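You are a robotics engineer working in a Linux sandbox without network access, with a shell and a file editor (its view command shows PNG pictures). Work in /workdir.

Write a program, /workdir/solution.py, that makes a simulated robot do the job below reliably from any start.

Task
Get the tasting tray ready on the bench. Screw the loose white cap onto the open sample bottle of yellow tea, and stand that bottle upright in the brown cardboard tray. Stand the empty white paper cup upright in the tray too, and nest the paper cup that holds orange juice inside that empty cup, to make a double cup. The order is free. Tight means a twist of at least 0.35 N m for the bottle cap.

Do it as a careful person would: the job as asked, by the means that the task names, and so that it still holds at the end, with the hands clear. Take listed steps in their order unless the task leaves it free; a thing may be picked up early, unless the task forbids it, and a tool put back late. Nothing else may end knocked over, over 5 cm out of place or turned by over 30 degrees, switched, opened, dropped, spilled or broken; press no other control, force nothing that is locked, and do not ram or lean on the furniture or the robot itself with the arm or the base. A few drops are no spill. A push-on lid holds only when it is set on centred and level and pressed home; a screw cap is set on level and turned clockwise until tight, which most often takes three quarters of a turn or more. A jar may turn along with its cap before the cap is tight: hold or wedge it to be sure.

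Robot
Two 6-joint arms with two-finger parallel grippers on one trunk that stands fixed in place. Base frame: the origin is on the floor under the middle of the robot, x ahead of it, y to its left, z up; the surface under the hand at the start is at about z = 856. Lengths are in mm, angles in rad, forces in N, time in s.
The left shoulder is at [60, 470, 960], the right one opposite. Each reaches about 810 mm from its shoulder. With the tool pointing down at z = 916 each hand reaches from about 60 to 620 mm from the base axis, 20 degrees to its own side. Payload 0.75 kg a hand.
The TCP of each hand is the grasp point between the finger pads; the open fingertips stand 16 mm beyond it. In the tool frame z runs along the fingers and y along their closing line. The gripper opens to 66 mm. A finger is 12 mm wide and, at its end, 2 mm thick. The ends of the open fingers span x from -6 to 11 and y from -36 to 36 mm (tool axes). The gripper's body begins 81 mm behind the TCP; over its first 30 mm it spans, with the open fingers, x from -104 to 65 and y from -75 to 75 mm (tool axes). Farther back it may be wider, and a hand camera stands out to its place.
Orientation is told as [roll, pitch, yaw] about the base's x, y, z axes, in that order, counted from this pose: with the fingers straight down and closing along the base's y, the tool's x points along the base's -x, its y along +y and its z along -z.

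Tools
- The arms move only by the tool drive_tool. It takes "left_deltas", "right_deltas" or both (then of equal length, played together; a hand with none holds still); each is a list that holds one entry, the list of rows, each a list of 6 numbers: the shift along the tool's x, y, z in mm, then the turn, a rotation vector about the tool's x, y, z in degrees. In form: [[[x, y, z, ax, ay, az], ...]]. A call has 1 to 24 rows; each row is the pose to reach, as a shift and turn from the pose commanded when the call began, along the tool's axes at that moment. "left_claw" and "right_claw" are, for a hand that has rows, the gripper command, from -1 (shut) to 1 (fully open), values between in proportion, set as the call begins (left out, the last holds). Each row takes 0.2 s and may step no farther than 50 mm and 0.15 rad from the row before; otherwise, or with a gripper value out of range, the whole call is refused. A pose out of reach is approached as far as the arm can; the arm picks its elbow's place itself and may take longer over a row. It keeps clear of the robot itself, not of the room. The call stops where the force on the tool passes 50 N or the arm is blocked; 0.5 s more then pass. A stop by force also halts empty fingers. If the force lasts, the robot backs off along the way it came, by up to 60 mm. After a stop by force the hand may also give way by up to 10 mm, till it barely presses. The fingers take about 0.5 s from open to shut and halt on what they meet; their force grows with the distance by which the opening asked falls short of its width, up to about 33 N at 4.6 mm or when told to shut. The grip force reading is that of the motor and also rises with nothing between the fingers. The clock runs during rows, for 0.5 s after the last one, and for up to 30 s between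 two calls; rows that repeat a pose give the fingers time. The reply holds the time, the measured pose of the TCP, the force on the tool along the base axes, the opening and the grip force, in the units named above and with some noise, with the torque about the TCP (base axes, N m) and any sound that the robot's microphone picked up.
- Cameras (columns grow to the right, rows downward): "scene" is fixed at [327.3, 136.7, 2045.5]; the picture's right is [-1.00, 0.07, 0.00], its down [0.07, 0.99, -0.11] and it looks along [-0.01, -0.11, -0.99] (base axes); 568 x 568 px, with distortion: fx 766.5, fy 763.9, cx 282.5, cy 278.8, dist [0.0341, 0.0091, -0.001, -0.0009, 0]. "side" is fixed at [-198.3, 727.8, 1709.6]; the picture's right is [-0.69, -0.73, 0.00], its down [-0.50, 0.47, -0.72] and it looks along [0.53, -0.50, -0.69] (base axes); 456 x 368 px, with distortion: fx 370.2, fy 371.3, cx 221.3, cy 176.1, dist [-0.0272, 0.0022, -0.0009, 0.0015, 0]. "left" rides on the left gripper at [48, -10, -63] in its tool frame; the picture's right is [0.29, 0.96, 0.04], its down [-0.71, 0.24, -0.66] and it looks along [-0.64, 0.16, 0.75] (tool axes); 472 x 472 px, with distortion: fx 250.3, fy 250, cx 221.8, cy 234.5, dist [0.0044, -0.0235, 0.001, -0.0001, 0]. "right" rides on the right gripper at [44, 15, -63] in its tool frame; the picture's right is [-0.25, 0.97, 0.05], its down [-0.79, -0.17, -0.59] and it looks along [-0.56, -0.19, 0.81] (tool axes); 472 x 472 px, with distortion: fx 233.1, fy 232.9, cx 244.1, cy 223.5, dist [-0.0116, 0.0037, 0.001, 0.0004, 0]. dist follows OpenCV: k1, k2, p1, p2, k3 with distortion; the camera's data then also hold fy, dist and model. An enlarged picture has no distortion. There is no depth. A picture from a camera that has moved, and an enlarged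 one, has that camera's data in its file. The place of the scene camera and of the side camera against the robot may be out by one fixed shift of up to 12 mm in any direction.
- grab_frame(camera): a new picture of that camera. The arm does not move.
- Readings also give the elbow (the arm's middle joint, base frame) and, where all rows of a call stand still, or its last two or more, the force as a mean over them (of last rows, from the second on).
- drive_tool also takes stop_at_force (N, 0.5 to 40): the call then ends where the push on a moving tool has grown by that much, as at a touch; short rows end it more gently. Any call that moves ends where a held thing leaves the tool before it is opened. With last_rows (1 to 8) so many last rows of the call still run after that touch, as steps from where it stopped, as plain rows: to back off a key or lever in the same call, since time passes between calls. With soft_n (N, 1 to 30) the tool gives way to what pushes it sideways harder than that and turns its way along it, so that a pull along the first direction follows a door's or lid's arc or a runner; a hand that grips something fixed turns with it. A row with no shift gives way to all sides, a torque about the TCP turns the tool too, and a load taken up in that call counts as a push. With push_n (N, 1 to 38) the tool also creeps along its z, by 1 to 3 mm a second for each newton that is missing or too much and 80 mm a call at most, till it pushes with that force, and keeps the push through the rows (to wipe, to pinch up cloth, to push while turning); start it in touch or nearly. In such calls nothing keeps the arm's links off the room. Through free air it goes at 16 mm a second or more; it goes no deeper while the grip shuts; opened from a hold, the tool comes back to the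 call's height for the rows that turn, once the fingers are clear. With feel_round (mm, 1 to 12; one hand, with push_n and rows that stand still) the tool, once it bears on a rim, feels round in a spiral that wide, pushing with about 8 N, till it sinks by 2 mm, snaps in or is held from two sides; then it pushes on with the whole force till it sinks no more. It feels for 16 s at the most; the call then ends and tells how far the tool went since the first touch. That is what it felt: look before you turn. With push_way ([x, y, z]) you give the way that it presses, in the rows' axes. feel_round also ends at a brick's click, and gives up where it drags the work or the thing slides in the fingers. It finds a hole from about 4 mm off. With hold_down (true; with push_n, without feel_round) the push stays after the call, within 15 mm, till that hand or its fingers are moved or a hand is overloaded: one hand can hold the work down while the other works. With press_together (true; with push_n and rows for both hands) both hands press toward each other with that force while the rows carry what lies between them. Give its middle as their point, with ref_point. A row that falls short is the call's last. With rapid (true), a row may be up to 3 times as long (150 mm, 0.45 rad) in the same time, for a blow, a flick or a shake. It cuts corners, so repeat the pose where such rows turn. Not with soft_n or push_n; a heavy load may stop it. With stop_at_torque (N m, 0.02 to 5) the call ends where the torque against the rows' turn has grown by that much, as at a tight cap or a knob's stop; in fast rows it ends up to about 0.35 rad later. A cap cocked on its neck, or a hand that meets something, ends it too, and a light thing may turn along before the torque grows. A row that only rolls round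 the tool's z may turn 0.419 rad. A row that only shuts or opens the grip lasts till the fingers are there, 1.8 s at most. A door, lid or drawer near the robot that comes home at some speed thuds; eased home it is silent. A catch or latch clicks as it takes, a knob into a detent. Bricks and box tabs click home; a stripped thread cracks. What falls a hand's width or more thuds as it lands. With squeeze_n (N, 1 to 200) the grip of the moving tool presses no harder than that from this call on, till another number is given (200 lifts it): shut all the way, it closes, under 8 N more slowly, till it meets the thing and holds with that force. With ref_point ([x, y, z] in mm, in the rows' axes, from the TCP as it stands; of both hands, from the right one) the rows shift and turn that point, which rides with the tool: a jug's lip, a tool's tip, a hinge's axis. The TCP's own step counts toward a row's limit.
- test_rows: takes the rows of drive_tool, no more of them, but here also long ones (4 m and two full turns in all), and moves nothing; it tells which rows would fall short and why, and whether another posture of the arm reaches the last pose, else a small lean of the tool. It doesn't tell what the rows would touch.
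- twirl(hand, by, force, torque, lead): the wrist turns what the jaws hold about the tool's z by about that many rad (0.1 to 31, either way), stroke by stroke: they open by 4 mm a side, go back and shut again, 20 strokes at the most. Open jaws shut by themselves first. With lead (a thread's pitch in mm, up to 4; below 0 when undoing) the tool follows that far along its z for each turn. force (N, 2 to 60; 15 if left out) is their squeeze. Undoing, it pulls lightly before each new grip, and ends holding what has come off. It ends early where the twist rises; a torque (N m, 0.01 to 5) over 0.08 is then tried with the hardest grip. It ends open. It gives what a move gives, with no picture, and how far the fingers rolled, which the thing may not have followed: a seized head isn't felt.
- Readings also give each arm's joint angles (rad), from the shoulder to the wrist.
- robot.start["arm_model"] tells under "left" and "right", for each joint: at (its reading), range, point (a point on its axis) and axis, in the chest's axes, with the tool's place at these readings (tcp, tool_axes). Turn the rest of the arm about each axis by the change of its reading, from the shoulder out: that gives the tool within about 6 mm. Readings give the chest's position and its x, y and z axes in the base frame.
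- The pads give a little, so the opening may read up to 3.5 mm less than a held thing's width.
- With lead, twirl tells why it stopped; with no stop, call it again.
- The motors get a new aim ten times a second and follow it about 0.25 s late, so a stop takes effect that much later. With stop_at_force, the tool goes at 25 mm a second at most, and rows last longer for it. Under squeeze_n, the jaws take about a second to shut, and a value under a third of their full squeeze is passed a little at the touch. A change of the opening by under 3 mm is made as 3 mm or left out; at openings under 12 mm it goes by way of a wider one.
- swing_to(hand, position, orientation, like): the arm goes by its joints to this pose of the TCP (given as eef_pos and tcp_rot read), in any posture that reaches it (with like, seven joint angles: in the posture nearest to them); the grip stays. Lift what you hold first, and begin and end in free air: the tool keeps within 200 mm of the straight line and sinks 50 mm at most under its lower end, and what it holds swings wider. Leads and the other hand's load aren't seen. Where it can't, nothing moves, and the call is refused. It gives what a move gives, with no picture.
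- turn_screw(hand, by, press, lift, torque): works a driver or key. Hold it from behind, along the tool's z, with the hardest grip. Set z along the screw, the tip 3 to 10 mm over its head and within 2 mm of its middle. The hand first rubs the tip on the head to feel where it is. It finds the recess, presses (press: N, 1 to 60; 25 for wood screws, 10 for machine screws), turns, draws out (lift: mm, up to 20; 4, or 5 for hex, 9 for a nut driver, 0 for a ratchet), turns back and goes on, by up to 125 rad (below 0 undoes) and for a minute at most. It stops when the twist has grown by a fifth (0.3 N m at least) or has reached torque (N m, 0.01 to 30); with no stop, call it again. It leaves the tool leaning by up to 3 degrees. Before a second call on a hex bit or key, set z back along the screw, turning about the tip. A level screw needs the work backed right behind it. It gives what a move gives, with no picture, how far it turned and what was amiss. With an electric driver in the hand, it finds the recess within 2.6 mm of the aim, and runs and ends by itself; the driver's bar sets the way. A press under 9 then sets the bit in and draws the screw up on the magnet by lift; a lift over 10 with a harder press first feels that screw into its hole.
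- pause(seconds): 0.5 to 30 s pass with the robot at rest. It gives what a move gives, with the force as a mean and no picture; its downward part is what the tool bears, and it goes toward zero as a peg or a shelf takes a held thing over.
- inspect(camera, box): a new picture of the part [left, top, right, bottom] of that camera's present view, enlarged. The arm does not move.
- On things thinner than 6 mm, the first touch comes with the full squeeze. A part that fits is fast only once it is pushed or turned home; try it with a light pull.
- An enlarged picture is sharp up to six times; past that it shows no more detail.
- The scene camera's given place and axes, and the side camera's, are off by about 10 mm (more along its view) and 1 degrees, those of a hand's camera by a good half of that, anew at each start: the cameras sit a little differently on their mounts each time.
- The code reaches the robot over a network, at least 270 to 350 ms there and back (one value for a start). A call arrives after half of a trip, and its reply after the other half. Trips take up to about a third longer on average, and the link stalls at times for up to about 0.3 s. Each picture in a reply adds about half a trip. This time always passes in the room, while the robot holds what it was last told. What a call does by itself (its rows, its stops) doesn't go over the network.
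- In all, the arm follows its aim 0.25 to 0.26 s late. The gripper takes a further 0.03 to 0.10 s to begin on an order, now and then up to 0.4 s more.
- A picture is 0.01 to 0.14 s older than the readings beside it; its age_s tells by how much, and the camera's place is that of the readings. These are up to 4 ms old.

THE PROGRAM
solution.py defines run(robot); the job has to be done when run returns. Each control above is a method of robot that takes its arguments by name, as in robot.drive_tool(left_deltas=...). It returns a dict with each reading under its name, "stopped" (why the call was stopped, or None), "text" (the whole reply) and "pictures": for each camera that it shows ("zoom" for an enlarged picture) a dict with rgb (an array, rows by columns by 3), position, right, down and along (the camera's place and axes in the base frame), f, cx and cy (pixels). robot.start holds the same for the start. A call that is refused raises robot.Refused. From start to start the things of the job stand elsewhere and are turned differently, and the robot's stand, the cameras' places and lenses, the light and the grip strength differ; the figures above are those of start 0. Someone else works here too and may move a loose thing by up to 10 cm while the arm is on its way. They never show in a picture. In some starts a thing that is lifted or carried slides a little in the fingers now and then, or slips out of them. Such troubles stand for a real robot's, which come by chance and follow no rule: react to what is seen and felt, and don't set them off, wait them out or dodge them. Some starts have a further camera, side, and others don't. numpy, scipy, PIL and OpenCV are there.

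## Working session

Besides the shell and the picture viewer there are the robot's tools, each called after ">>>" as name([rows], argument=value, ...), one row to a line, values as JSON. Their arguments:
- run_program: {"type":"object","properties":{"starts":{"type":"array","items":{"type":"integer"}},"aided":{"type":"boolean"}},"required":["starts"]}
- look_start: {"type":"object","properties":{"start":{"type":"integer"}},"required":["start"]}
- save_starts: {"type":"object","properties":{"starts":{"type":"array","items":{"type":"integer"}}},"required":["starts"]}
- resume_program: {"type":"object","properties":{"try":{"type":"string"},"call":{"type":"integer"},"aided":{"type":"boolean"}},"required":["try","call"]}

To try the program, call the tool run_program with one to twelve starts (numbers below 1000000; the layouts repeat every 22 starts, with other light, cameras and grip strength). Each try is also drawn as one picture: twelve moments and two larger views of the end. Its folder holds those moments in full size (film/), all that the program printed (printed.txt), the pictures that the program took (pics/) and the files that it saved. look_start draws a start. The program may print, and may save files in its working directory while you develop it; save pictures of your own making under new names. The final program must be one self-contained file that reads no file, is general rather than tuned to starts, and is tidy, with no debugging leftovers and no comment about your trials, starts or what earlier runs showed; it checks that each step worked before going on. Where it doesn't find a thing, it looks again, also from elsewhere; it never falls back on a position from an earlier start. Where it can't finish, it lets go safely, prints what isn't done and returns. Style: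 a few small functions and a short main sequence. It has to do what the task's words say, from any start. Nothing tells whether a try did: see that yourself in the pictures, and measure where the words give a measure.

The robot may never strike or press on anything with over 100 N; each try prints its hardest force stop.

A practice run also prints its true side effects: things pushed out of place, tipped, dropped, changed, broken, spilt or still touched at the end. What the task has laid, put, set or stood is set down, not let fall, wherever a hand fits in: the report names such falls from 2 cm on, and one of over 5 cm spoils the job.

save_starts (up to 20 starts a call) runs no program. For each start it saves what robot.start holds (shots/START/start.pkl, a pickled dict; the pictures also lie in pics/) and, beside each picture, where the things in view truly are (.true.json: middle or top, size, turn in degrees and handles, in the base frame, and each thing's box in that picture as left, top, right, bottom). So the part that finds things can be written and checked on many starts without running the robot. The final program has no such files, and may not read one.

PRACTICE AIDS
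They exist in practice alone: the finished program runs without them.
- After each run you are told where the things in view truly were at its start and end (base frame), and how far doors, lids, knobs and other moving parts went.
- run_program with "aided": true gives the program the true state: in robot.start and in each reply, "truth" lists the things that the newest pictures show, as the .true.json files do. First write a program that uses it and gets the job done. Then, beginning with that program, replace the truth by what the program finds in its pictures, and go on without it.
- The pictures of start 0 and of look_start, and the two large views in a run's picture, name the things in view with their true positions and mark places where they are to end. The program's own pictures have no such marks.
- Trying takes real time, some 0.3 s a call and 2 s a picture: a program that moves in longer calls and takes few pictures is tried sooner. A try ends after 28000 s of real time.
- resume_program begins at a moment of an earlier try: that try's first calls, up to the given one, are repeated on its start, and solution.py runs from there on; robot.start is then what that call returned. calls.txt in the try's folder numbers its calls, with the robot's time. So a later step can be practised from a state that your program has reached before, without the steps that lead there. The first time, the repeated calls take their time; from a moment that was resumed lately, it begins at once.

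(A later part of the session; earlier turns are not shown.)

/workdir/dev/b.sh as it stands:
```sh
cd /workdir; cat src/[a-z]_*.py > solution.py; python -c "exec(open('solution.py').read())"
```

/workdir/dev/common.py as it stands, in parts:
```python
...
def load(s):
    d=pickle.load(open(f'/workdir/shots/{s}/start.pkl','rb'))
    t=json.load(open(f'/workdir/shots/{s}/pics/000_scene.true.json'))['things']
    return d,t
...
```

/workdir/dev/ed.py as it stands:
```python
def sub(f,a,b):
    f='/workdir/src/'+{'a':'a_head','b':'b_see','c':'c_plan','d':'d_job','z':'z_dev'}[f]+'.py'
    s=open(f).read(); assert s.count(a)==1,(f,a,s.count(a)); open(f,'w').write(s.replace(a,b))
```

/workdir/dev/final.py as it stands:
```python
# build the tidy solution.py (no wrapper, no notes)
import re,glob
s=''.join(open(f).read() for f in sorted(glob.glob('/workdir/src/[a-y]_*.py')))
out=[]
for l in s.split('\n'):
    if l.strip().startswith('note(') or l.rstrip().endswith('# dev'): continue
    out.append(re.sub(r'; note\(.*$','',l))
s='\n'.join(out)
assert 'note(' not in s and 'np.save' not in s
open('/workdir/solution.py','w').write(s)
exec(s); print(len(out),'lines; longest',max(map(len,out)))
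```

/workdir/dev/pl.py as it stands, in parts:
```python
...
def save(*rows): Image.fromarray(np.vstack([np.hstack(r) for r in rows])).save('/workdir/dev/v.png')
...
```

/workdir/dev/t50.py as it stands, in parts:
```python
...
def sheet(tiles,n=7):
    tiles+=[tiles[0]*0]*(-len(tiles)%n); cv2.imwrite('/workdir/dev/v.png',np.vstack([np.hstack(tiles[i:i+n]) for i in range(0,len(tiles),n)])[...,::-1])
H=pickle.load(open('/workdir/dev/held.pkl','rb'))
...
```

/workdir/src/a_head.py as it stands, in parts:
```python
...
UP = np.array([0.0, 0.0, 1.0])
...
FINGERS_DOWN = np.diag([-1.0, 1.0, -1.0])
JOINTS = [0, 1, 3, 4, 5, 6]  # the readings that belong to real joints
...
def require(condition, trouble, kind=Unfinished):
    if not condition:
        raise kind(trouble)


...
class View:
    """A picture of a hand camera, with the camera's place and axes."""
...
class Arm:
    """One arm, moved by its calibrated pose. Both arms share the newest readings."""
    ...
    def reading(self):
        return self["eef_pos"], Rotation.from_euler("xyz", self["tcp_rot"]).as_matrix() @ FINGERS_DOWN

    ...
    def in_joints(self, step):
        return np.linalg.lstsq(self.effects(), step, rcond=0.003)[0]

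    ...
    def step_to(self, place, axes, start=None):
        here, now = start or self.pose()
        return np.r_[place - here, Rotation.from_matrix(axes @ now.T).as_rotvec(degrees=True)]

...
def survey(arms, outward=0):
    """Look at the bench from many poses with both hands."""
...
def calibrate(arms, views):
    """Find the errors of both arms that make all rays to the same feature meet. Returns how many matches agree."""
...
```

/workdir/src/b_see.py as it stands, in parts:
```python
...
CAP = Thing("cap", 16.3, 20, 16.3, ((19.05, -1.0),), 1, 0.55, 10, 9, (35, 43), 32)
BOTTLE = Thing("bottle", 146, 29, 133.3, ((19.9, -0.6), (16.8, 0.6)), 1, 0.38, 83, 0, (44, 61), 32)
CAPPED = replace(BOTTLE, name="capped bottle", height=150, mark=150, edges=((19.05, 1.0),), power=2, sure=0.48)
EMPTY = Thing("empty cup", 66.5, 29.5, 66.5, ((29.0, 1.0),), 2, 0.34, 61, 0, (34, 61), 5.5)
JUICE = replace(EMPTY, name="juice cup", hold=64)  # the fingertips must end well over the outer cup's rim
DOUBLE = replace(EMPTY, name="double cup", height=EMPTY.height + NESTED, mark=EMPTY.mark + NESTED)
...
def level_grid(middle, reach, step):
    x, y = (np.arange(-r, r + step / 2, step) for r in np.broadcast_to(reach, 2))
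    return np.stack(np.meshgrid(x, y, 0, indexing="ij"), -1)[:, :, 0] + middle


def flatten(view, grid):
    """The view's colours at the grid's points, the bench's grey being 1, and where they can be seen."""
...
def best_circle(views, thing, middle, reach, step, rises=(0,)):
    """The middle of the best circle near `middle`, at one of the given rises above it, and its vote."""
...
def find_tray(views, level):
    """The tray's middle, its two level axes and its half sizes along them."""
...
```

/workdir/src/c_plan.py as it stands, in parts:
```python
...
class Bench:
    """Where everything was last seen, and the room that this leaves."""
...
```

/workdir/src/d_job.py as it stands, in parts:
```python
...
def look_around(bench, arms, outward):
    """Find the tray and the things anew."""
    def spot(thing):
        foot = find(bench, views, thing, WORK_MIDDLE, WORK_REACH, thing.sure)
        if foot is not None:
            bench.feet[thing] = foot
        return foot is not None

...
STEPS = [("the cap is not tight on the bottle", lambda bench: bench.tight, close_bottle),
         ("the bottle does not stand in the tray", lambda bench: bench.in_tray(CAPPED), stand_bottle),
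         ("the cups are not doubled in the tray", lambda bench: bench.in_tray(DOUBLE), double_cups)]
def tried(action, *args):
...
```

View /workdir/runs/067_start154/film.png

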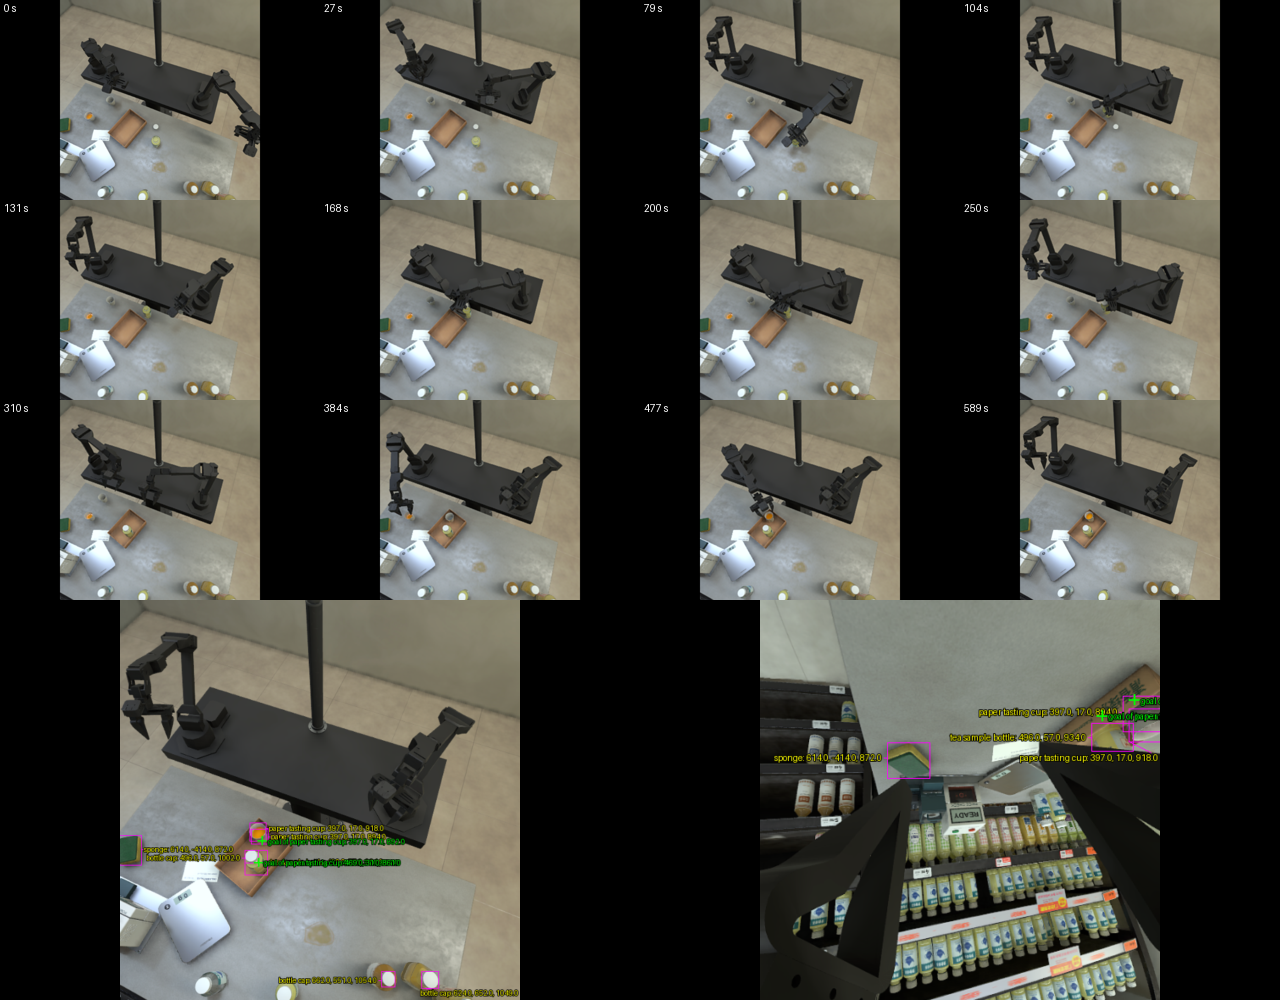

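View /workdir/runs/067_start159/film.png

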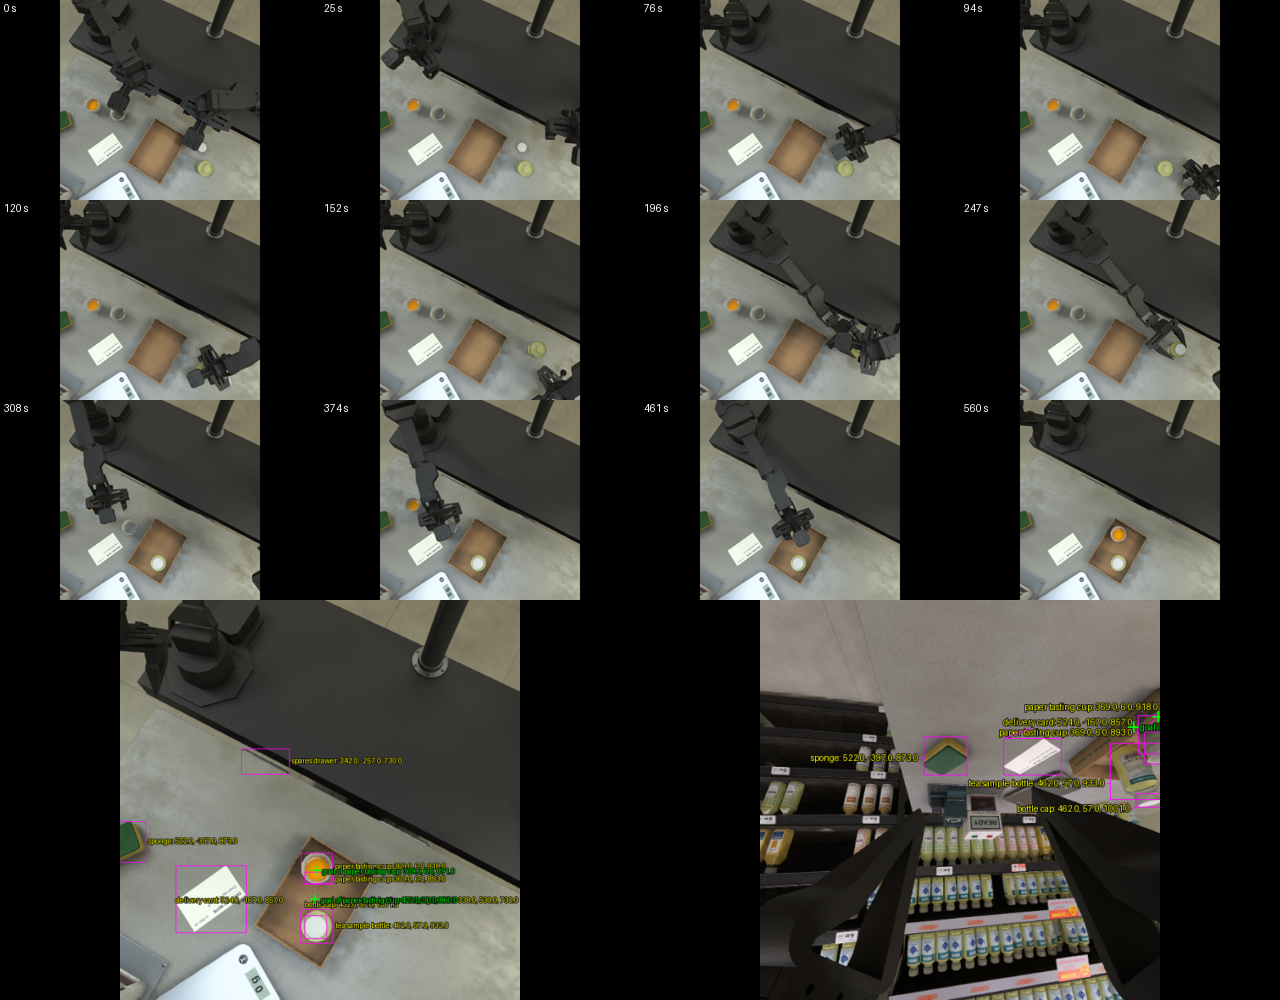

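```bash
cd /workdir
ls runs/067_start154 runs/067_start154/film; head -c 1500 runs/067_start154/calls.txt; ls runs/067_start154/pics | wc -l
```

```text
runs/067_start154:
calls.txt
film
film.png
pics
printed.txt
solution.py

runs/067_start154/film:
00_0s.png
01_27s.png
02_79s.png
03_104s.png
04_131s.png
05_168s.png
06_200s.png
07_250s.png
08_310s.png
09_384s.png
10_477s.png
11_589s.png
1 3.9 s drive_tool
2 4.3 s grab_frame
3 4.7 s grab_frame
4 7.5 s drive_tool
5 7.8 s grab_frame
6 8.4 s grab_frame
7 12.4 s drive_tool
8 12.8 s grab_frame
9 13.3 s grab_frame
10 16.1 s drive_tool
11 16.5 s grab_frame
12 17.0 s grab_frame
13 19.6 s drive_tool
14 19.9 s grab_frame
15 20.4 s grab_frame
16 23.0 s drive_tool
17 23.4 s grab_frame
18 23.9 s grab_frame
19 26.7 s drive_tool
20 27.1 s grab_frame
21 27.6 s grab_frame
22 31.4 s drive_tool
23 31.7 s grab_frame
24 32.2 s grab_frame
25 35.6 s drive_tool
26 36.0 s grab_frame
27 36.5 s grab_frame
28 39.7 s drive_tool
29 40.0 s grab_frame
30 40.5 s grab_frame
31 43.7 s drive_tool
32 44.0 s grab_frame
33 44.5 s grab_frame
34 74.0 s drive_tool
35 75.3 s drive_tool
36 75.7 s grab_frame
37 79.1 s drive_tool
38 80.6 s drive_tool
39 82.1 s drive_tool
40 83.5 s drive_tool
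41 84.8 s drive_tool
42 86.0 s drive_tool
43 87.8 s drive_tool
44 88.9 s drive_tool
45 89.2 s grab_frame
46 91.1 s drive_tool
47 91.4 s grab_frame
48 93.0 s drive_tool
49 93.4 s grab_frame
50 95.5 s drive_tool
51 98.0 s drive_tool
52 99.8 s drive_tool
53 101.1 s drive_tool
54 102.3 s drive_tool
55 103.5 s drive_tool
56 105.2 s drive_tool
57 106.2 s drive_tool
58 110.0 s drive_tool
59 110.4 s grab_frame
60 112.4 s drive_tool
61 115.5 s drive_tool
62 115.8 s grab_frame
63 117.5 s drive_tool
64 118.9 s drive_tool
65 120.4 s drive_tool
66 121.9 s drive_tool
67 123.7 s drive_tool
68 125.4 s drive_tool
69 129.9 s drive_tool
70 131.1 s drive_tool
71 135.6 s drive_tool
72 13224
```

```bash
cd /workdir; sh dev/b.sh; cat src/z_dev.py | head -80; grep -n "note(" src/[a-d]*.py
```

```text
import pickle as _pk, time as _tm
np.set_printoptions(suppress=True, precision=1, linewidth=200)
class _Proxy:
    def __init__(s, r):
        s._r = r; s.seen = set(); s.start = r.start; s.Refused = r.Refused; s.log = [('start', {}, r.start)]; s.f = open('trace.txt', 'w')
    def __getattr__(s, n):
        def f(**kw):
            rep = getattr(s._r, n)(**kw); s.log.append((n, kw, dict(rep)))
            h = kw.get('hand') or ('left' if 'left_deltas' in kw else 'right' if 'right_deltas' in kw else None)
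            a = {k: ((len(v[0]), np.array(v[0][-1])) if k.endswith('deltas') else np.round(v, 2) if isinstance(v, (float, list)) else v) for k, v in kw.items()}
            line = f"{len(s.log) - 1} {rep.get('time', '')} {n} " + ' '.join(f'{k}={v[0]}x{v[1]}' if k.endswith('deltas') else f'{k}={v}' for k, v in a.items()).replace('_deltas=', ' ')
            if h and h + '_force' in rep: line += f" -> {rep[h + '_eef_pos']} F{rep[h + '_force']} Tz{rep[h + '_wrist_torque'][2]} w{rep[h + '_grip_width']} g{rep[h + '_grip_force']}"
            if n not in ('grab_frame', 'inspect'):
                line += ''.join(' !! ' + l for l in rep['text'].split('\n') if not l.startswith(('time', 'left_', 'right_', 'chest', 'left joints', 'right joints')))
                if rep.get('stopped'): line += ' STOP ' + str(rep['stopped'])
            print(line, file=s.f, flush=True)
            for x in (rep.get('truth') or []) if n == 'grab_frame' else []:
                if x['name'] in ('tea sample bottle', 'paper tasting cup', 'cardboard delivery tray') or (x['name'] == 'bottle cap' and x['centre'][1] < 420 and x['centre'][0] < 560):
                    t = f"   T {x['name'].split()[-1]} {[int(c) for c in x['centre']]} yaw {x.get('yaw')} tilt {x.get('tilt')} foot {x['foot_top_z'][0]}"
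                    if t not in s.seen: s.seen.add(t); print(t, file=s.f, flush=True)
            return rep
        return f
def note(*a):
    print('   #', *a, file=_P.f, flush=True)
def _wrap(name):
    g = getattr(Arm, name)
    def f(self, place, *a, **k):
        r = g(self, place, *a, **k); note(name, 'err', self.pose()[0] - place, 'q', self['joint angles'][4:]); return r
    setattr(Arm, name, f)
_wrap('move'); _wrap('nudge')
def _say(name):
    g = globals()[name]
    def f(*a, **k):
        note('==', name, *[x.name for x in a if isinstance(x, Thing)])
        if isinstance(a[0], Bench): _B[len(_P.log) - 1] = dict(a[0].__dict__, feet={t.name: f for t, f in a[0].feet.items()})
        return g(*a, **k)
    globals()[name] = f
for _n in ('pick', 'lower', 'travel', 'steady', 'seat_cap', 'screw_down', 'leave_bottle', 'clear_hands', 'look_around'): _say(_n)
_run = run; _B = {}
def run(robot):
    global _P
    _P = _Proxy(robot)
    try: _run(_P)
    finally: _pk.dump(_P.log, open('log.pkl', 'wb')); _pk.dump(_B, open('bench.pkl', 'wb'))
src/b_see.py:106:        note("find", thing.name, mark, "vote %.2f" % vote, "views", len(views))
src/b_see.py:129:            note("alike %.2f" % alike)
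src/c_plan.py:76:    note("way", level - min(here[2], place[2]), bow)
src/d_job.py:6:    note("matches", matches); np.save("err.npy", [arm.errors for arm in arms])
src/d_job.py:10:    note("level vote %.2f" % vote)
src/d_job.py:33:    note(bench.level, np.array(bench.front) * [100, 1], bench.tray[0], bench.tray[2])
src/d_job.py:40:    note("moved", foot - bench.feet[thing])
src/d_job.py:82:    note("offset", arm.pose()[1].T @ (bench.feet[thing] + thing.hold * UP - arm.pose()[0]))
src/d_job.py:148:            note("TROUBLE slid")
src/d_job.py:200:        note('sunk', x, y, z)
src/d_job.py:325:        print("setback:", trouble); note("TROUBLE", trouble)
```

>>> run_program(starts=[154], aided=true)

```text
start 154: the program ran to its end; ended at 504 s after 286 calls; force stops 0; side effects: none; picture: runs/068_start154/film.png
truly, at the start (base frame, mm): tea sample bottle middle [491.0, 264.0, 929.0], turned -98.0 degrees; delivery tray top [467.0, 33.0, 861.0], turned -15.0 degrees; paper tasting cup middle [326.0, -186.0, 889.0], turned 69.0 degrees; paper tasting cup middle [495.0, -265.0, 889.0], turned 23.0 degrees; cardboard delivery tray middle [467.0, 33.0, 886.0], turned -15.0 degrees; bottle cap middle [624.0, 652.0, 1049.0], turned -101.0 degrees; bottle cap middle [647.0, 751.0, 1054.0], turned -76.0 degrees; orange juice bottle middle [624.0, 652.0, 955.0], turned -101.0 degrees; peach tea bottle middle [647.0, 751.0, 957.0], turned -76.0 degrees; bottle cap middle [382.0, 214.0, 864.0], turned -98.0 degrees; bottle cap middle [662.0, 551.0, 1054.0], turned -91.0 degrees; delivery card middle [580.0, -132.0, 856.0], turned -71.0 degrees; oolong tea bottle middle [662.0, 551.0, 957.0], turned -91.0 degrees; tag drawer middle [394.0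, 540.0, 730.0], slid to 0.0 (shut 0.0, open 330.0); spares drawer middle [376.0, -246.0, 730.0], slid to 0.0 (shut 0.0, open 330.0)
truly, at the end (base frame, mm): tea sample bottle middle [493.0, 60.0, 934.0], turned -112.0 degrees; delivery tray top [467.0, 33.0, 861.0], turned -16.0 degrees; paper tasting cup middle [397.0, 20.0, 894.0], turned 77.0 degrees; paper tasting cup middle [396.0, 20.0, 918.0], turned 51.0 degrees; bottle cap middle [493.0, 60.0, 1002.0], turned 55.0 degrees; spares drawer middle [376.0, -246.0, 730.0], slid to 0.0 (shut 0.0, open 330.0); sponge middle [614.0, -414.0, 872.0]; bottle cap middle [662.0, 551.0, 1054.0], turned -91.0 degrees
truly, parts that move: tag drawer slides from 0 (shut) to 330 (open) mm: 0 at the start, 0 to 0 on the way, 0 at the end; spares drawer slides from 0 (shut) to 330 (open) mm: 0 at the start, 0 to 0 on the way, 0 at the end; stationery drawer slides from 0 (shut) to 330 (open) mm: 0 at the start, 0 to 0 on the way, 0 at the end; kitchen scale tare button slides from 0 (shut) to 2 (open) mm: -0 at the start, -0 to -0 on the way, -0 at the end; sticker roll lid turns from 0 (shut) to 105 (open) degrees: -0 at the start, -0 to -0 on the way, -0 at the end; print button slides from 0 (shut) to 3 (open) mm: -0 at the start, -0 to -0 on the way, -0 at the end; power button slides from 0 (shut) to 3 (open) mm: -0 at the start, -0 to -0 on the way, -0 at the end
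```

```bash
cd /workdir; cp dev/final_v1.py solution.py; grep -n "find\|level vote\|matches\| T tray" runs/068_start154/trace.txt; awk '$4=="grab_frame"{printf "%s ",$1}' runs/067_start154/calls.txt; echo; ls runs/067_start154/pics; sed -n 150,200p runs/067_start154/calls.txt | tr '\n' ';'; cat dev/h.py
```

```text
11:   T tray [467, 33, 886] yaw -15.0 tilt 0 foot 856.0
40:   # matches 3590
41:   # level vote 0.98
42:   # find cap [377.4 216.4 871.8] vote 0.97 views 22
43:   # find bottle [486.9 266.4 988.8] vote 0.81 views 22
44:   # find double cup [ 479.2 -262.   947. ] vote 0.18 views 22
45:   # find double cup [ 544.8 -387.   947. ] vote 0.13 views 22
46:   # find double cup [212.8 363.5 947. ] vote 0.19 views 22
47:   # find empty cup [ 494.  -264.2  922. ] vote 0.71 views 22
48:   # find empty cup [ 323.8 -184.8  922. ] vote 0.69 views 22
49:   # find juice cup [ 494.  -264.2  922. ] vote 0.71 views 22
59:   # find bottle [486.2 266.7 988.8] vote 0.70 views 1
106:   # find bottle [489.3 265.3 988.8] vote 0.66 views 1
116:   # find bottle [489.2 265.7 988.8] vote 0.72 views 1
175:   # find bottle [311.1 120.8 988.8] vote 0.98 views 1
186:   # find cap [377.1 216.4 871.8] vote 0.97 views 1
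226:   # find bottle [311.5 120.2 988.8] vote 0.86 views 1
259:   # find bottle [310.1 121.8 988.8] vote 0.60 views 1
266:   # find bottle [311.2 120.9 988.8] vote 0.71 views 1
346:   # find capped bottle [ 313.3  118.5 1005.5] vote 0.83 views 1
409:   T tray [467, 33, 886] yaw -16.0 tilt 0 foot 856.0
410:   # find capped bottle [ 488.5   62.7 1010. ] vote 0.84 views 1
429:   # find empty cup [ 323.8 -184.   922. ] vote 0.63 views 1
479:   # find empty cup [393.6  20.8 926.5] vote 0.78 views 1
489:   # find juice cup [ 494.5 -263.5  922. ] vote 0.71 views 1
522:   # find empty cup [393.1  21.3 926.5] vote 0.82 views 1
562:   # find double cup [394.1  22.3 951.5] vote 0.74 views 1
607:   # find cap [ 201.9 -308.8  871.8] vote 0.23 views 22
608:   # find cap [198.2 321.4 871.8] vote 0.25 views 22
609:   # find cap [205.4 283.4 871.8] vote 0.17 views 22
610:   # find capped bottle [ 488.7   63.5 1010. ] vote 0.76 views 22
611:   # find double cup [393.8  21.2 951.5] vote 0.68 views 22
2 3 5 6 8 9 11 12 14 15 17 18 20 21 23 24 26 27 29 30 32 33 36 45 47 49 59 62 73 84 87 120 130 132 134 146 153 159 160 162 163 165 166 168 169 171 172 174 175 177 178 180 181 183 184 186 187 189 190 193 213 216 225 245 251 252 254 255 257 258 260 261 263 264 266 267 269 270 272 273 275 276 278 279 281 282 290 291 293 294 296 297 299 300 302 303 305 306 308 309 311 312 314 315 317 318 320 321 
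000_left.json
000_left.png
000_right.json
000_right.png
000_scene.json
000_scene.png
000_side.json
000_side.png
002_left.json
002_left.png
003_right.json
003_right.png
006_left.json
006_left.png
007_right.json
007_right.png
009_left.json
009_left.png
011_right.json
011_right.png
013_left.json
013_left.png
014_right.json
014_right.png
017_left.json
017_left.png
018_right.json
018_right.png
020_left.json
020_left.png
021_right.json
021_right.png
024_left.json
024_left.png
025_right.json
025_right.png
027_left.json
027_left.png
028_right.json
028_right.png
031_left.json
031_left.png
032_right.json
032_right.png
035_left.json
035_left.png
036_right.json
036_right.png
038_left.json
038_left.png
039_right.json
039_right.png
043_left.json
043_left.png
054_left.json
054_left.png
057_left.json
057_left.png
059_left.json
059_left.png
072_left.json
072_left.png
075_left.json
075_left.png
089_right.json
089_right.png
103_left.json
103_left.png
106_left.json
106_left.png
145_left.json
145_left.png
156_left.json
156_left.png
158_left.json
158_left.png
161_left.json
161_left.png
174_left.json
174_left.png
182_right.json
182_right.png
188_left.json
188_left.png
189_right.json
189_right.png
192_left.json
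192_left.png
193_right.json
193_right.png
195_left.json
195_left.png
196_right.json
196_right.png
198_left.json
198_left.png
199_right.json
199_right.png
201_left.json
201_left.png
202_right.json
202_right.png
205_left.json
205_left.png
206_right.json
206_right.png
208_left.json
208_left.png
209_right.json
209_right.png
211_left.json
211_left.png
212_right.json
212_right.png
214_left.json
214_left.png
215_right.json
215_right.png
218_left.json
218_left.png
219_right.json
219_right.png
221_left.json
221_left.png
222_right.json
222_right.png
226_right.json
226_right.png
247_right.json
247_right.png
251_right.json
251_right.png
260_right.json
260_right.png
284_right.json
284_right.png
290_left.json
290_left.png
291_right.json
291_right.png
293_left.json
293_left.png
294_right.json
294_right.png
296_left.json
296_left.png
297_right.json
297_right.png
299_left.json
299_left.png
300_right.json
300_right.png
303_left.json
303_left.png
304_right.json
304_right.png
306_left.json
306_left.png
307_right.json
307_right.png
309_left.json
309_left.png
310_right.json
310_right.png
312_left.json
312_left.png
313_right.json
313_right.png
315_left.json
315_left.png
316_right.json
316_right.png
318_left.json
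318_left.png
319_right.json
319_right.png
321_left.json
321_left.png
322_right.json
322_right.png
331_left.json
331_left.png
332_right.json
332_right.png
334_left.json
334_left.png
335_right.json
335_right.png
337_left.json
337_left.png
338_right.json
338_right.png
340_left.json
340_left.png
341_right.json
341_right.png
343_left.json
343_left.png
344_right.json
344_right.png
346_left.json
346_left.png
348_right.json
348_right.png
350_left.json
350_left.png
351_right.json
351_right.png
353_left.json
353_left.png
354_right.json
354_right.png
356_left.json
356_left.png
357_right.json
357_right.png
359_left.json
359_left.png
360_right.json
360_right.png
362_left.json
362_left.png
363_right.json
363_right.png
150 278.6 s drive_tool;151 281.3 s drive_tool;152 282.6 s drive_tool;153 282.9 s grab_frame;154 284.1 s drive_tool;155 285.1 s drive_tool;156 287.7 s drive_tool;157 289.0 s drive_tool;158 290.6 s drive_tool;159 290.9 s grab_frame;160 291.4 s grab_frame;161 294.2 s drive_tool;162 294.6 s grab_frame;163 295.1 s grab_frame;164 299.1 s drive_tool;165 299.4 s grab_frame;166 300.0 s grab_frame;167 302.8 s drive_tool;168 303.1 s grab_frame;169 303.6 s grab_frame;170 306.2 s drive_tool;171 306.6 s grab_frame;172 307.1 s grab_frame;173 309.7 s drive_tool;174 310.0 s grab_frame;175 310.5 s grab_frame;176 313.6 s drive_tool;177 313.9 s grab_frame;178 314.4 s grab_frame;179 318.2 s drive_tool;180 318.6 s grab_frame;181 319.1 s grab_frame;182 322.5 s drive_tool;183 322.8 s grab_frame;184 323.3 s grab_frame;185 326.5 s drive_tool;186 326.9 s grab_frame;187 327.3 s grab_frame;188 330.7 s drive_tool;189 331.1 s grab_frame;190 331.6 s grab_frame;191 344.9 s drive_tool;192 346.1 s drive_tool;193 346.5 s grab_frame;194 348.1 s drive_tool;195 349.6 s drive_tool;196 350.8 s drive_tool;197 352.3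 s drive_tool;198 353.8 s drive_tool;199 355.0 s drive_tool;200 356.2 s drive_tool;def mv(arm, place, axes, pace=20):
    r = arm.move(place, axes, pace)
    here, now = arm.pose()
    note('err', here - place, Rotation.from_matrix(now @ axes.T).as_rotvec(degrees=True))
    return r
def tr(robot, cam='scene'):
    t = robot.grab_frame(camera=cam)['truth']
    for x in t:
        if x['name'] in ('tea sample bottle', 'paper tasting cup') or (x['name'] == 'bottle cap' and x['centre'][1] < 420 and x['centre'][0] < 600): note(x['name'], *[f'{k}={v}' for k, v in x.items() if k not in ('box', 'name', 'size')])
    return t
STILL = [[0] * 6]
def begin(robot):
    readings = dict(robot.start)
    left, right = arms = [Arm(robot, s, readings) for s in ("left", "right")]
    views = survey(arms); calibrate(arms, views); np.save('err.npy', [a.errors for a in arms])
    cap, s = best_circle(views[::2], CAP, np.r_[WORK_MIDDLE, ROUGH_BENCH + CAP.height], WORK_REACH, 2, (-8, 0, 8))
    cap, s = best_circle(views[::2], CAP, cap, 8, .5, np.arange(-7, 8)); bench = cap[2] - CAP.height
    ring, s = best_circle(views[::2], BOTTLE, np.r_[WORK_MIDDLE, bench + BOTTLE.height], WORK_REACH, 1.25)
    ring, s = best_circle(views[::2], BOTTLE, ring, 4, .5, np.arange(-3, 4))
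    note(cap, ring, bench)
    return left, right, views, cap, ring, bench
def again(robot, run):
    import pickle
    L = pickle.load(open(f'/workdir/runs/{run}/log.pkl', 'rb')); robot.start = {**L[0][2], **robot.start}
    readings = dict(robot.start); readings.update(robot.pause(seconds=.5))
    arms = [Arm(robot, s, readings) for s in ("left", "right")]
    for a, e in zip(arms, np.load(f'/workdir/runs/{run}/err.npy')): a.errors = e
    np.save('err.npy', [a.errors for a in arms]); robot.log[0] = ('start', {}, robot.start)
    return arms
def bench_at(run, n):
    import pickle
    B = pickle.load(open(f'/workdir/runs/{run}/bench.pkl', 'rb')); d = dict(B[max(k for k in B if k <= n)])
    names = {t.name: t for t in globals().values() if isinstance(t, Thing)}
    bench = Bench(); feet = d.pop('feet'); bench.__dict__.update(d); bench.feet.update({names[k]: v for k, v in feet.items()})
    return bench
def which(robot, pattern):
    import pickle, glob
    for d in sorted(glob.glob(f'/workdir/runs/{pattern}')):
        for line in open(d + '/trace.txt'):
            w = line.split()
            if len(w) > 2 and w[1] == str(robot.start['time']):
                r = pickle.load(open(d + '/log.pkl', 'rb'))[int(w[0])][2]
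                if np.allclose(r['left_eef_pos'] + r['right_eef_pos'], list(robot.start['left_eef_pos']) + list(robot.start['right_eef_pos']), atol=3):
                    run = d.split('/')[-1]; return again(robot, run), bench_at(run, int(w[0]) + 1 - 0)
```

```bash
cd /workdir; cat > dev/t70.py <<'E'
# replay a look of a tidy run from its saved pictures; joints are solved from the camera poses
import sys,glob,json,pickle,re
from PIL import Image
src=''.join(open(f).read() for f in sorted(glob.glob('/workdir/src/[a-y]_*.py')))
exec(src)
np.set_printoptions(suppress=True,precision=1)
def note(*a): print('  #',*a)
ref='/workdir/runs/'+sys.argv[1]; run_='/workdir/runs/'+sys.argv[2]
L=pickle.load(open(ref+'/log.pkl','rb'))
class R: start=L[0][2]
readings=dict(R.start); arms=[Arm(R,s,readings) for s in('left','right')]
for a,e in zip(arms,np.load(ref+'/err.npy')): a.errors=e
states=[];cur=dict(R.start)
for n,kw,rep in L[1:34]:
    if n=='drive_tool': cur.update(rep)
    else: states.append((dict(cur),rep['pictures'][kw['camera']]))
def cam(p): return np.array(p['position']),np.array([p[k] for k in('right','down','along')]).T
def views_of(lo,hi):
    fs=[f for f in sorted(glob.glob(run_+'/pics/*.json')) if lo<=int(f.split('/')[-1][:3])<=hi]
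    out=[]
    for f,(st,p0) in zip(fs,states):
        p=json.load(open(f)); p['rgb']=np.array(Image.open(f[:-4]+'png').convert('RGB'))
        arm=arms['right' in f]; readings.update(st)
        (c0,A0),(c1,A1)=cam(p0),cam(p); t0,T0=arm.reading(); Q=Rotation.from_matrix(A1@A0.T).as_matrix(); t1,T1=Q@(t0-c0)+c1,Q@T0
        step=arm.step_to(t1,T1,(t0,T0))
        for i in range(10):
            q=arm['joint angles']; q[JOINTS]+=arm.in_joints(step/10); readings[arm.side+'_joint angles']=q; readings[arm.side+'_eef_pos']=arm['eef_pos']+step[:3]/10
        readings[arm.side+'_tcp_rot']=Rotation.from_matrix(T1@FINGERS_DOWN).as_euler('xyz')
        out.append(View(arm,p))
    return out
B=pickle.load(open(ref+'/bench.pkl','rb')); d=dict(B[max(B)]); d.pop('feet')
bench=Bench(); bench.__dict__.update(d)
calibrate(arms,views_of(2,39))
for lo,hi in zip(sys.argv[3::2],sys.argv[4::2]):
    print(lo,hi); V=views_of(int(lo),int(hi)); survey=lambda *a:V
    look_around(bench,arms,0); print({t.name:f for t,f in bench.feet.items()})
E
cat runs/067_start154/pics/290_left.json | head -c 600; echo; python dev/t70.py 068_start154 067_start154 188 222 290 322 331 363
```

```text
{"position": [244.2, 365.0, 1215.8], "right": [0.0711, 0.9963, -0.0498], "down": [0.7421, -0.0195, 0.6699], "along": [0.6664, -0.0847, -0.7408], "f": 203.2, "cx": 237.5, "cy": 238.3, "fy": 202.4, "dist": [0.0612, -0.0236, 0.0019, 0.0008, 0], "model": "radial", "age_s": 0.045}
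188 222
  # find cap [ 204.9 -317.8  871.8] vote 0.22 views 22
  # find cap [219.4 424.9 871.8] vote 0.15 views 22
  # find cap [200.7 328.2 871.8] vote 0.15 views 22
  # find capped bottle [ 492.9   59.2 1010. ] vote 0.77 views 22
  # find double cup [213. 365. 947.] vote 0.24 views 22
  # find double cup [ 476.  -261.5  947. ] vote 0.18 views 22
  # find double cup [ 545.2 -386.2  947. ] vote 0.14 views 22
  # find empty cup [ 494.5 -264.2  922. ] vote 0.68 views 22
  # find empty cup [ 325.2 -255.5  922. ] vote 0.66 views 22
  # find juice cup [ 494.5 -264.2  922. ] vote 0.68 views 22
  # 855.5 [  1.4 248. ] [467.4  31.5 855.5] [ 83.  116.9]
{'capped bottle': array([492.9,  59.2, 860. ]), 'empty cup': array([ 325.2, -255.5,  855.5]), 'juice cup': array([ 494.5, -264.2,  855.5])}
290 322
  # find cap [ 204.9 -344.8  871.8] vote 0.24 views 22
  # find cap [206.7 299.2 871.8] vote 0.17 views 22
  # find cap [201.9 349.9 871.8] vote 0.14 views 22
  # find capped bottle [ 492.4   59.2 1010. ] vote 0.43 views 22
  # find capped bottle [ 367.2  -24.1 1005.5] vote 0.23 views 22
  # find capped bottle [ 366.4   54.  1010. ] vote 0.23 views 22
  # find bottle [491.9  59.4 993.3] vote 0.41 views 22
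  # find double cup [394.   18.2 951.5] vote 0.60 views 22
  # 855.5 [  1.4 248. ] [468.   32.4 855.5] [ 80.9 117.2]
{'bottle': array([491.9,  59.4, 860. ]), 'double cup': array([394. ,  18.2, 860. ])}
331 363
  # find cap [ 205.2 -344.6  871.8] vote 0.25 views 22
  # find cap [201.4 373.2 871.8] vote 0.20 views 22
  # find cap [196.9 343.2 871.8] vote 0.20 views 22
  # find capped bottle [ 492.4   59.2 1010. ] vote 0.60 views 22
  # find double cup [394.5  18.2 951.5] vote 0.60 views 22
  # 855.5 [  1.4 248. ] [467.6  31.9 855.5] [ 81.  117.1]
{'capped bottle': array([492.4,  59.2, 860. ]), 'double cup': array([394.5,  18.2, 860. ])}
```

```bash
cd /workdir; cat > dev/t71.py <<'E'
import sys; a=sys.argv[:]; sys.argv=sys.argv[:3]
exec(open('/workdir/dev/t70.py').read().replace('for a,e in','for a_,e in').replace('a.errors=e','a_.errors=e'))
rows=[]
for lo,hi in zip(a[3::2],a[4::2]):
    V=views_of(int(lo),int(hi)); g=level_grid(np.array([492.4,59.2,1010]),28,.5)
    T=[np.uint8(np.clip(flatten(v,g)[0]*150,0,255)) for v in V]
    for t in T: cv2.circle(t,(56,56),38,(255,0,0),1) if 0 else None; t[56,[18,94]]=(255,0,0); t[[18,94],56]=(255,0,0)
    rows+=[np.hstack(T[::2]),np.hstack(T[1::2])]
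    print([round(float(best_circle(V,CAPPED,np.array([492.4,59.2,1010+r]),3,.5)[1]),2) for r in range(-4,5)])
Image.fromarray(np.vstack(rows)).save('/workdir/dev/v.png')
E
python dev/t71.py 068_start154 067_start154 188 222 290 322 331 363
```

```text
[0.31, 0.46, 0.57, 0.66, 0.77, 0.78, 0.73, 0.66, 0.53]
[0.16, 0.21, 0.28, 0.34, 0.43, 0.43, 0.37, 0.34, 0.25]
[0.28, 0.39, 0.46, 0.53, 0.6, 0.58, 0.51, 0.47, 0.34]
```

View /workdir/dev/v.png

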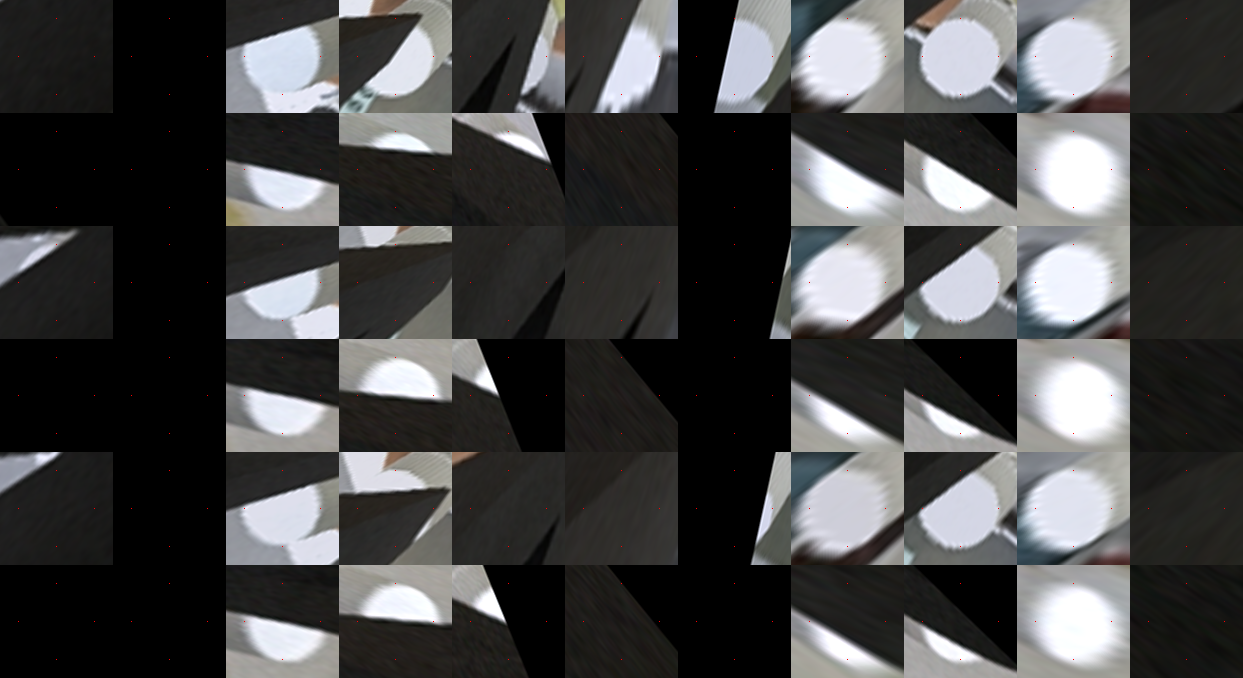

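```bash
cd /workdir; grep -h "find capped bottle.*views 22" runs/05[0-9]_*/trace.txt runs/06*/trace.txt | sed 's/.*\[\(.*\)\] vote \([0-9.]*\).*/\2 \1/' | awk '$1>0.36 && $1<0.66' | sort -n | head -50; sed -n '/^def work/,/^def run/p' src/d_job.py
```

```text
0.48  383.4  -62.  1019.5
0.54  512.2    8.4 1011.5
0.57  382.9   17.4 1007.5
0.61  364.7  -34.3 1008. 
0.62  432.2  -26.6 1004.5
0.62  457.9   33.5 1016.5
0.62  476.2   82.2 1007. 
0.63  469.2   78.7 1008. 
def work(bench, arms):
    """Look, and do the steps that are still missing, till a look shows them all done."""
    failed = []
    for attempt in range(12):
        if not tried(look_around, bench, arms, 30 * (attempt // 2 % 3)):
            continue
        to_do = [step for _, done, step in STEPS if not done(bench) and failed.count(step) < 4]
        if not to_do:
            return
        for step in to_do:
            worked = tried(step, bench, *arms)
            if not any(tried(clear_hands, bench, arms) for _ in range(3)):
                return
            if not worked:
                failed.append(step)
                break


def run(robot):
```

```bash
cd /workdir; grep "find capped bottle.*vote 0.\(4[0-9]\|5[0-9]\) views 22" runs/05[0-9]_*/trace.txt runs/06*/trace.txt; for f in runs/05[0-9]_*/trace.txt; do n=$(grep -c "== look_around" $f); v=$(grep "find capped bottle.*views 22" $f | sed 's/.*vote \([0-9.]*\).*/\1/' | tr '\n' ' '); [ -n "$v" ] && echo "$(dirname $f | cut -c6-) looks=$n $v"; done | column -c 200; cat dev/t63.py
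```

```text
runs/051_start121/trace.txt:   # find capped bottle [ 382.9   17.4 1007.5] vote 0.57 views 22
runs/057_start147/trace.txt:   # find capped bottle [ 512.2    8.4 1011.5] vote 0.54 views 22
runs/064_start102/trace.txt:   # find capped bottle [ 383.4  -62.  1019.5] vote 0.48 views 22
import glob,re,sys,collections
R=collections.defaultdict(list)
for run in sys.argv[1:]:
  for d in glob.glob(f'/workdir/runs/{int(run):03d}_*'):
    st=int(d.split('start')[1]); k=0; seen=collections.Counter()
    for l in open(d+'/trace.txt'):
        if '== look_around' in l: k+=1; seen.clear()
        if 'level vote' in l: R['level'].append((float(l.split()[-1]),st))
        if '# matches' in l: R['matches'].append((float(l.split()[-1]),st))
        m=re.match(r' +# find (.*?) \[.*vote (\S+) views (\d+)',l)
        if m and m[3]=='22' and k==1: seen[m[1]]+=1; R[f'{m[1]} #{seen[m[1]]}'].append((float(m[2]),st))
        if m and m[3]=='1': R['near '+m[1]].append((float(m[2]),st))
for k,v in sorted(R.items()):
    v.sort(); print(k,len(v),' '.join(f'{a}({b})' for a,b in v[:7]),'.. med',v[len(v)//2][0],'max',v[-1])bash: column: command not found
```

```bash
cd /workdir; cat > dev/t72.py <<'E'
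import glob,re,sys
T=[];F=[]
for d in sorted(glob.glob('/workdir/runs/0[5-9]*/trace.txt')):
    k=0; first=True; capped=False
    for l in open(d):
        if '== look_around' in l: k+=1; first=True
        if '== screw_down' in l: capped=True
        m=re.match(r' +# find capped bottle \[(.*)\] vote (\S+) views 22',l)
        if m: (T if first else F).append((float(m[2]),d.split('/')[3],k,capped,m[1])); first=False
print(len(T)); [print(x) for x in sorted(T)[:16]]; print('median',sorted(T)[len(T)//2]); print(sorted(F)[-5:])
E
python dev/t72.py
```

```text
71
(0.13, '065_start101', 4, False, ' 443.7 -404.3 1014. ')
(0.15, '065_start101', 3, False, ' 443.7 -401.8 1014. ')
(0.17, '058_start125', 7, True, ' 508.4  300.7 1006.5')
(0.18, '058_start125', 3, True, ' 412.7 -191.1 1006.5')
(0.19, '058_start125', 2, True, ' 509.7  295.9 1006.5')
(0.19, '058_start125', 8, True, ' 510.9  298.2 1006.5')
(0.21, '058_start125', 5, True, ' 407.4 -167.6 1006.5')
(0.22, '065_start101', 2, False, ' 514.5 -307.1 1014. ')
(0.22, '065_start101', 7, False, ' 511.9 -308.8 1014. ')
(0.22, '065_start101', 8, False, ' 513.7 -308.6 1014. ')
(0.23, '065_start101', 1, False, ' 571.7 -295.1 1014. ')
(0.23, '065_start101', 5, False, ' 317.7  136.4 1014. ')
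(0.23, '065_start101', 9, False, ' 513.2 -323.1 1014. ')
(0.25, '058_start125', 4, True, ' 199.2  286.9 1006.5')
(0.27, '065_start101', 6, False, ' 198.4  403.4 1014. ')
(0.3, '058_start125', 6, True, ' 407.9 -172.6 1006.5')
median (0.72, '054_start130', 3, True, ' 483.4   24.9 1006.5')
[(0.24, '065_start101', 4, False, ' 197.2  386.9 1014. '), (0.24, '065_start101', 4, False, ' 513.2 -324.1 1014. '), (0.24, '065_start101', 7, False, ' 196.9  347.2 1014. '), (0.27, '065_start101', 5, False, ' 197.4  402.2 1014. '), (0.31, '065_start101', 9, False, ' 196.4  367.4 1014. ')]
```

```bash
cd /workdir; cat > dev/t73.py <<'E'
# vote of CAPPED on the open bottle in first surveys
import sys,glob,pickle
from multiprocessing import Pool
exec(''.join(open(f).read() for f in sorted(glob.glob('/workdir/src/[a-y]_*.py'))))
def note(*a): pass
def one(ref):
    try:
        L=pickle.load(open(ref+'/log.pkl','rb')); B=pickle.load(open(ref+'/bench.pkl','rb'))
        class R: start=L[0][2]
        readings=dict(R.start); arms=[Arm(R,s,readings) for s in('left','right')]
        for a,e in zip(arms,np.load(ref+'/err.npy')): a.errors=e
        V=[]
        for n,kw,rep in L[1:34]:
            if n=='drive_tool': readings.update(rep)
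            else: V.append(View(arms[kw['camera']=='right'],rep['pictures'][kw['camera']]))
        foot=B[sorted(B)[1]]['feet']['bottle']
        return round(float(best_circle(V,CAPPED,foot+150*UP,8,.5)[1]),2),round(float(best_circle(V,BOTTLE,foot+BOTTLE.mark*UP,3,.5)[1]),2),ref[-8:]
    except Exception as e: return (0,0,str(e))
if __name__=='__main__':
    with Pool(3) as p: r=sorted(p.map(one,sorted(glob.glob('/workdir/runs/05[0-8]_*'))))
    print(len(r),r[-12:],r[len(r)//2])
E
python dev/t73.py
```

```text
60 [(0.24, 0.63, 'start143'), (0.24, 0.78, 'start116'), (0.25, 0.77, 'start114'), (0.25, 0.77, 'start132'), (0.25, 0.84, 'start119'), (0.26, 0.74, 'start123'), (0.26, 0.77, 'start134'), (0.26, 0.81, 'start130'), (0.26, 0.84, '_start44'), (0.28, 0.85, 'start108'), (0.29, 0.81, 'start127'), (0.3, 0.67, 'start145')] (0.21, 0.74, 'start141')
```

```bash
cd /workdir/dev && python - <<'E'
from ed import sub
sub('b',', power=2, sure=0.48)',', power=2)')
sub('c','''    def gap(self, points, *but):''','''    def all_seen(self):
        seen = set(self.feet)
        return (CAPPED in seen or {CAP, BOTTLE} <= seen) and (DOUBLE in seen or {EMPTY, JUICE} <= seen)

    def gap(self, points, *but):''')
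sub('d','''    failed = []
    for attempt in range(12):
        if not tried(look_around, bench, arms, 30 * (attempt // 2 % 3)):
            continue
''','''    failed, outward = [], 0
    for _ in range(12):
        looked = tried(look_around, bench, arms, outward)
        outward = 0 if looked and bench.all_seen() else (outward + 30) % 90
        if not looked or outward == 30:  # what is missing is sought from elsewhere first
            continue
''')
E
cd /workdir; sed -n '/^def work/,/^def run/p' src/d_job.py
```

```text
def work(bench, arms):
    """Look, and do the steps that are still missing, till a look shows them all done."""
    failed, outward = [], 0
    for _ in range(12):
        looked = tried(look_around, bench, arms, outward)
        outward = 0 if looked and bench.all_seen() else (outward + 30) % 90
        if not looked or outward == 30:  # what is missing is sought from elsewhere first
            continue
        to_do = [step for _, done, step in STEPS if not done(bench) and failed.count(step) < 4]
        if not to_do:
            return
        for step in to_do:
            worked = tried(step, bench, *arms)
            if not any(tried(clear_hands, bench, arms) for _ in range(3)):
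                return
            if not worked:
                failed.append(step)
                break


def run(robot):
```

```bash
cd /workdir/dev && python - <<'E'
from ed import sub
sub('c','''    def all_seen(self):
        seen = set(self.feet)
        return (CAPPED in seen or {CAP, BOTTLE} <= seen) and (DOUBLE in seen or {EMPTY, JUICE} <= seen)

''','')
sub('d','''    failed, outward = [], 0
    for _ in range(12):
        looked = tried(look_around, bench, arms, outward)
        outward = 0 if looked and bench.all_seen() else (outward + 30) % 90
        if not looked or outward == 30:  # what is missing is sought from elsewhere first
            continue
        to_do = [step for _, done, step in STEPS if not done(bench) and failed.count(step) < 4]
        if not to_do:
            return
''','''    failed = []
    for _ in range(12):
        for outward in (0, 60, 30):  # what is missing is sought from elsewhere
            if tried(look_around, bench, arms, outward):
                break
        to_do = [step for _, done, step in STEPS if not done(bench) and failed.count(step) < 4]
        if not (to_do and bench.feet):
            return
''')
sub('d','''    views = survey(arms, outward)
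''','''    bench.feet.clear()
    views = survey(arms, outward)
''')
sub('d','''    bench.tray = find_tray(views, bench.level)
    bench.feet.clear()
''','''    bench.tray = find_tray(views, bench.level)
''')
E
cd /workdir; sed -n '/^def look_around/,/^def locate/p' src/d_job.py
```

```text
def look_around(bench, arms, outward):
    """Find the tray and the things anew."""
    def spot(thing):
        foot = find(bench, views, thing, WORK_MIDDLE, WORK_REACH, thing.sure)
        if foot is not None:
            bench.feet[thing] = foot
        return foot is not None

    bench.feet.clear()
    views = survey(arms, outward)
    if bench.front is None:
        measure_bench(bench, arms, views)
    bench.tray = find_tray(views, bench.level)
    if spot(CAP) or not spot(CAPPED):
        spot(BOTTLE)
    if not spot(DOUBLE):
        spot(EMPTY), spot(JUICE)
    note(bench.level, np.array(bench.front) * [100, 1], bench.tray[0], bench.tray[2])


def locate(bench, arm, thing):
```

```bash
cd /workdir/dev && python - <<'E'
from ed import sub
sub('d','''    if spot(CAP) or not spot(CAPPED):
        spot(BOTTLE)
    if not spot(DOUBLE):
        spot(EMPTY), spot(JUICE)
    note(bench.level, np.array(bench.front) * [100, 1], bench.tray[0], bench.tray[2])
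''','''    note(bench.level, np.array(bench.front) * [100, 1], bench.tray[0], bench.tray[2])
    loose_cap = spot(CAP)
    bottle_and_cap = (not loose_cap and spot(CAPPED)) or (spot(BOTTLE) and loose_cap)
    cups = spot(DOUBLE) or all([spot(EMPTY), spot(JUICE)])
    require(bottle_and_cap and cups, "not all things were found")
''')
E
cd /workdir; python dev/final.py; sh dev/b.sh
```

```text
990 lines; longest 120
```

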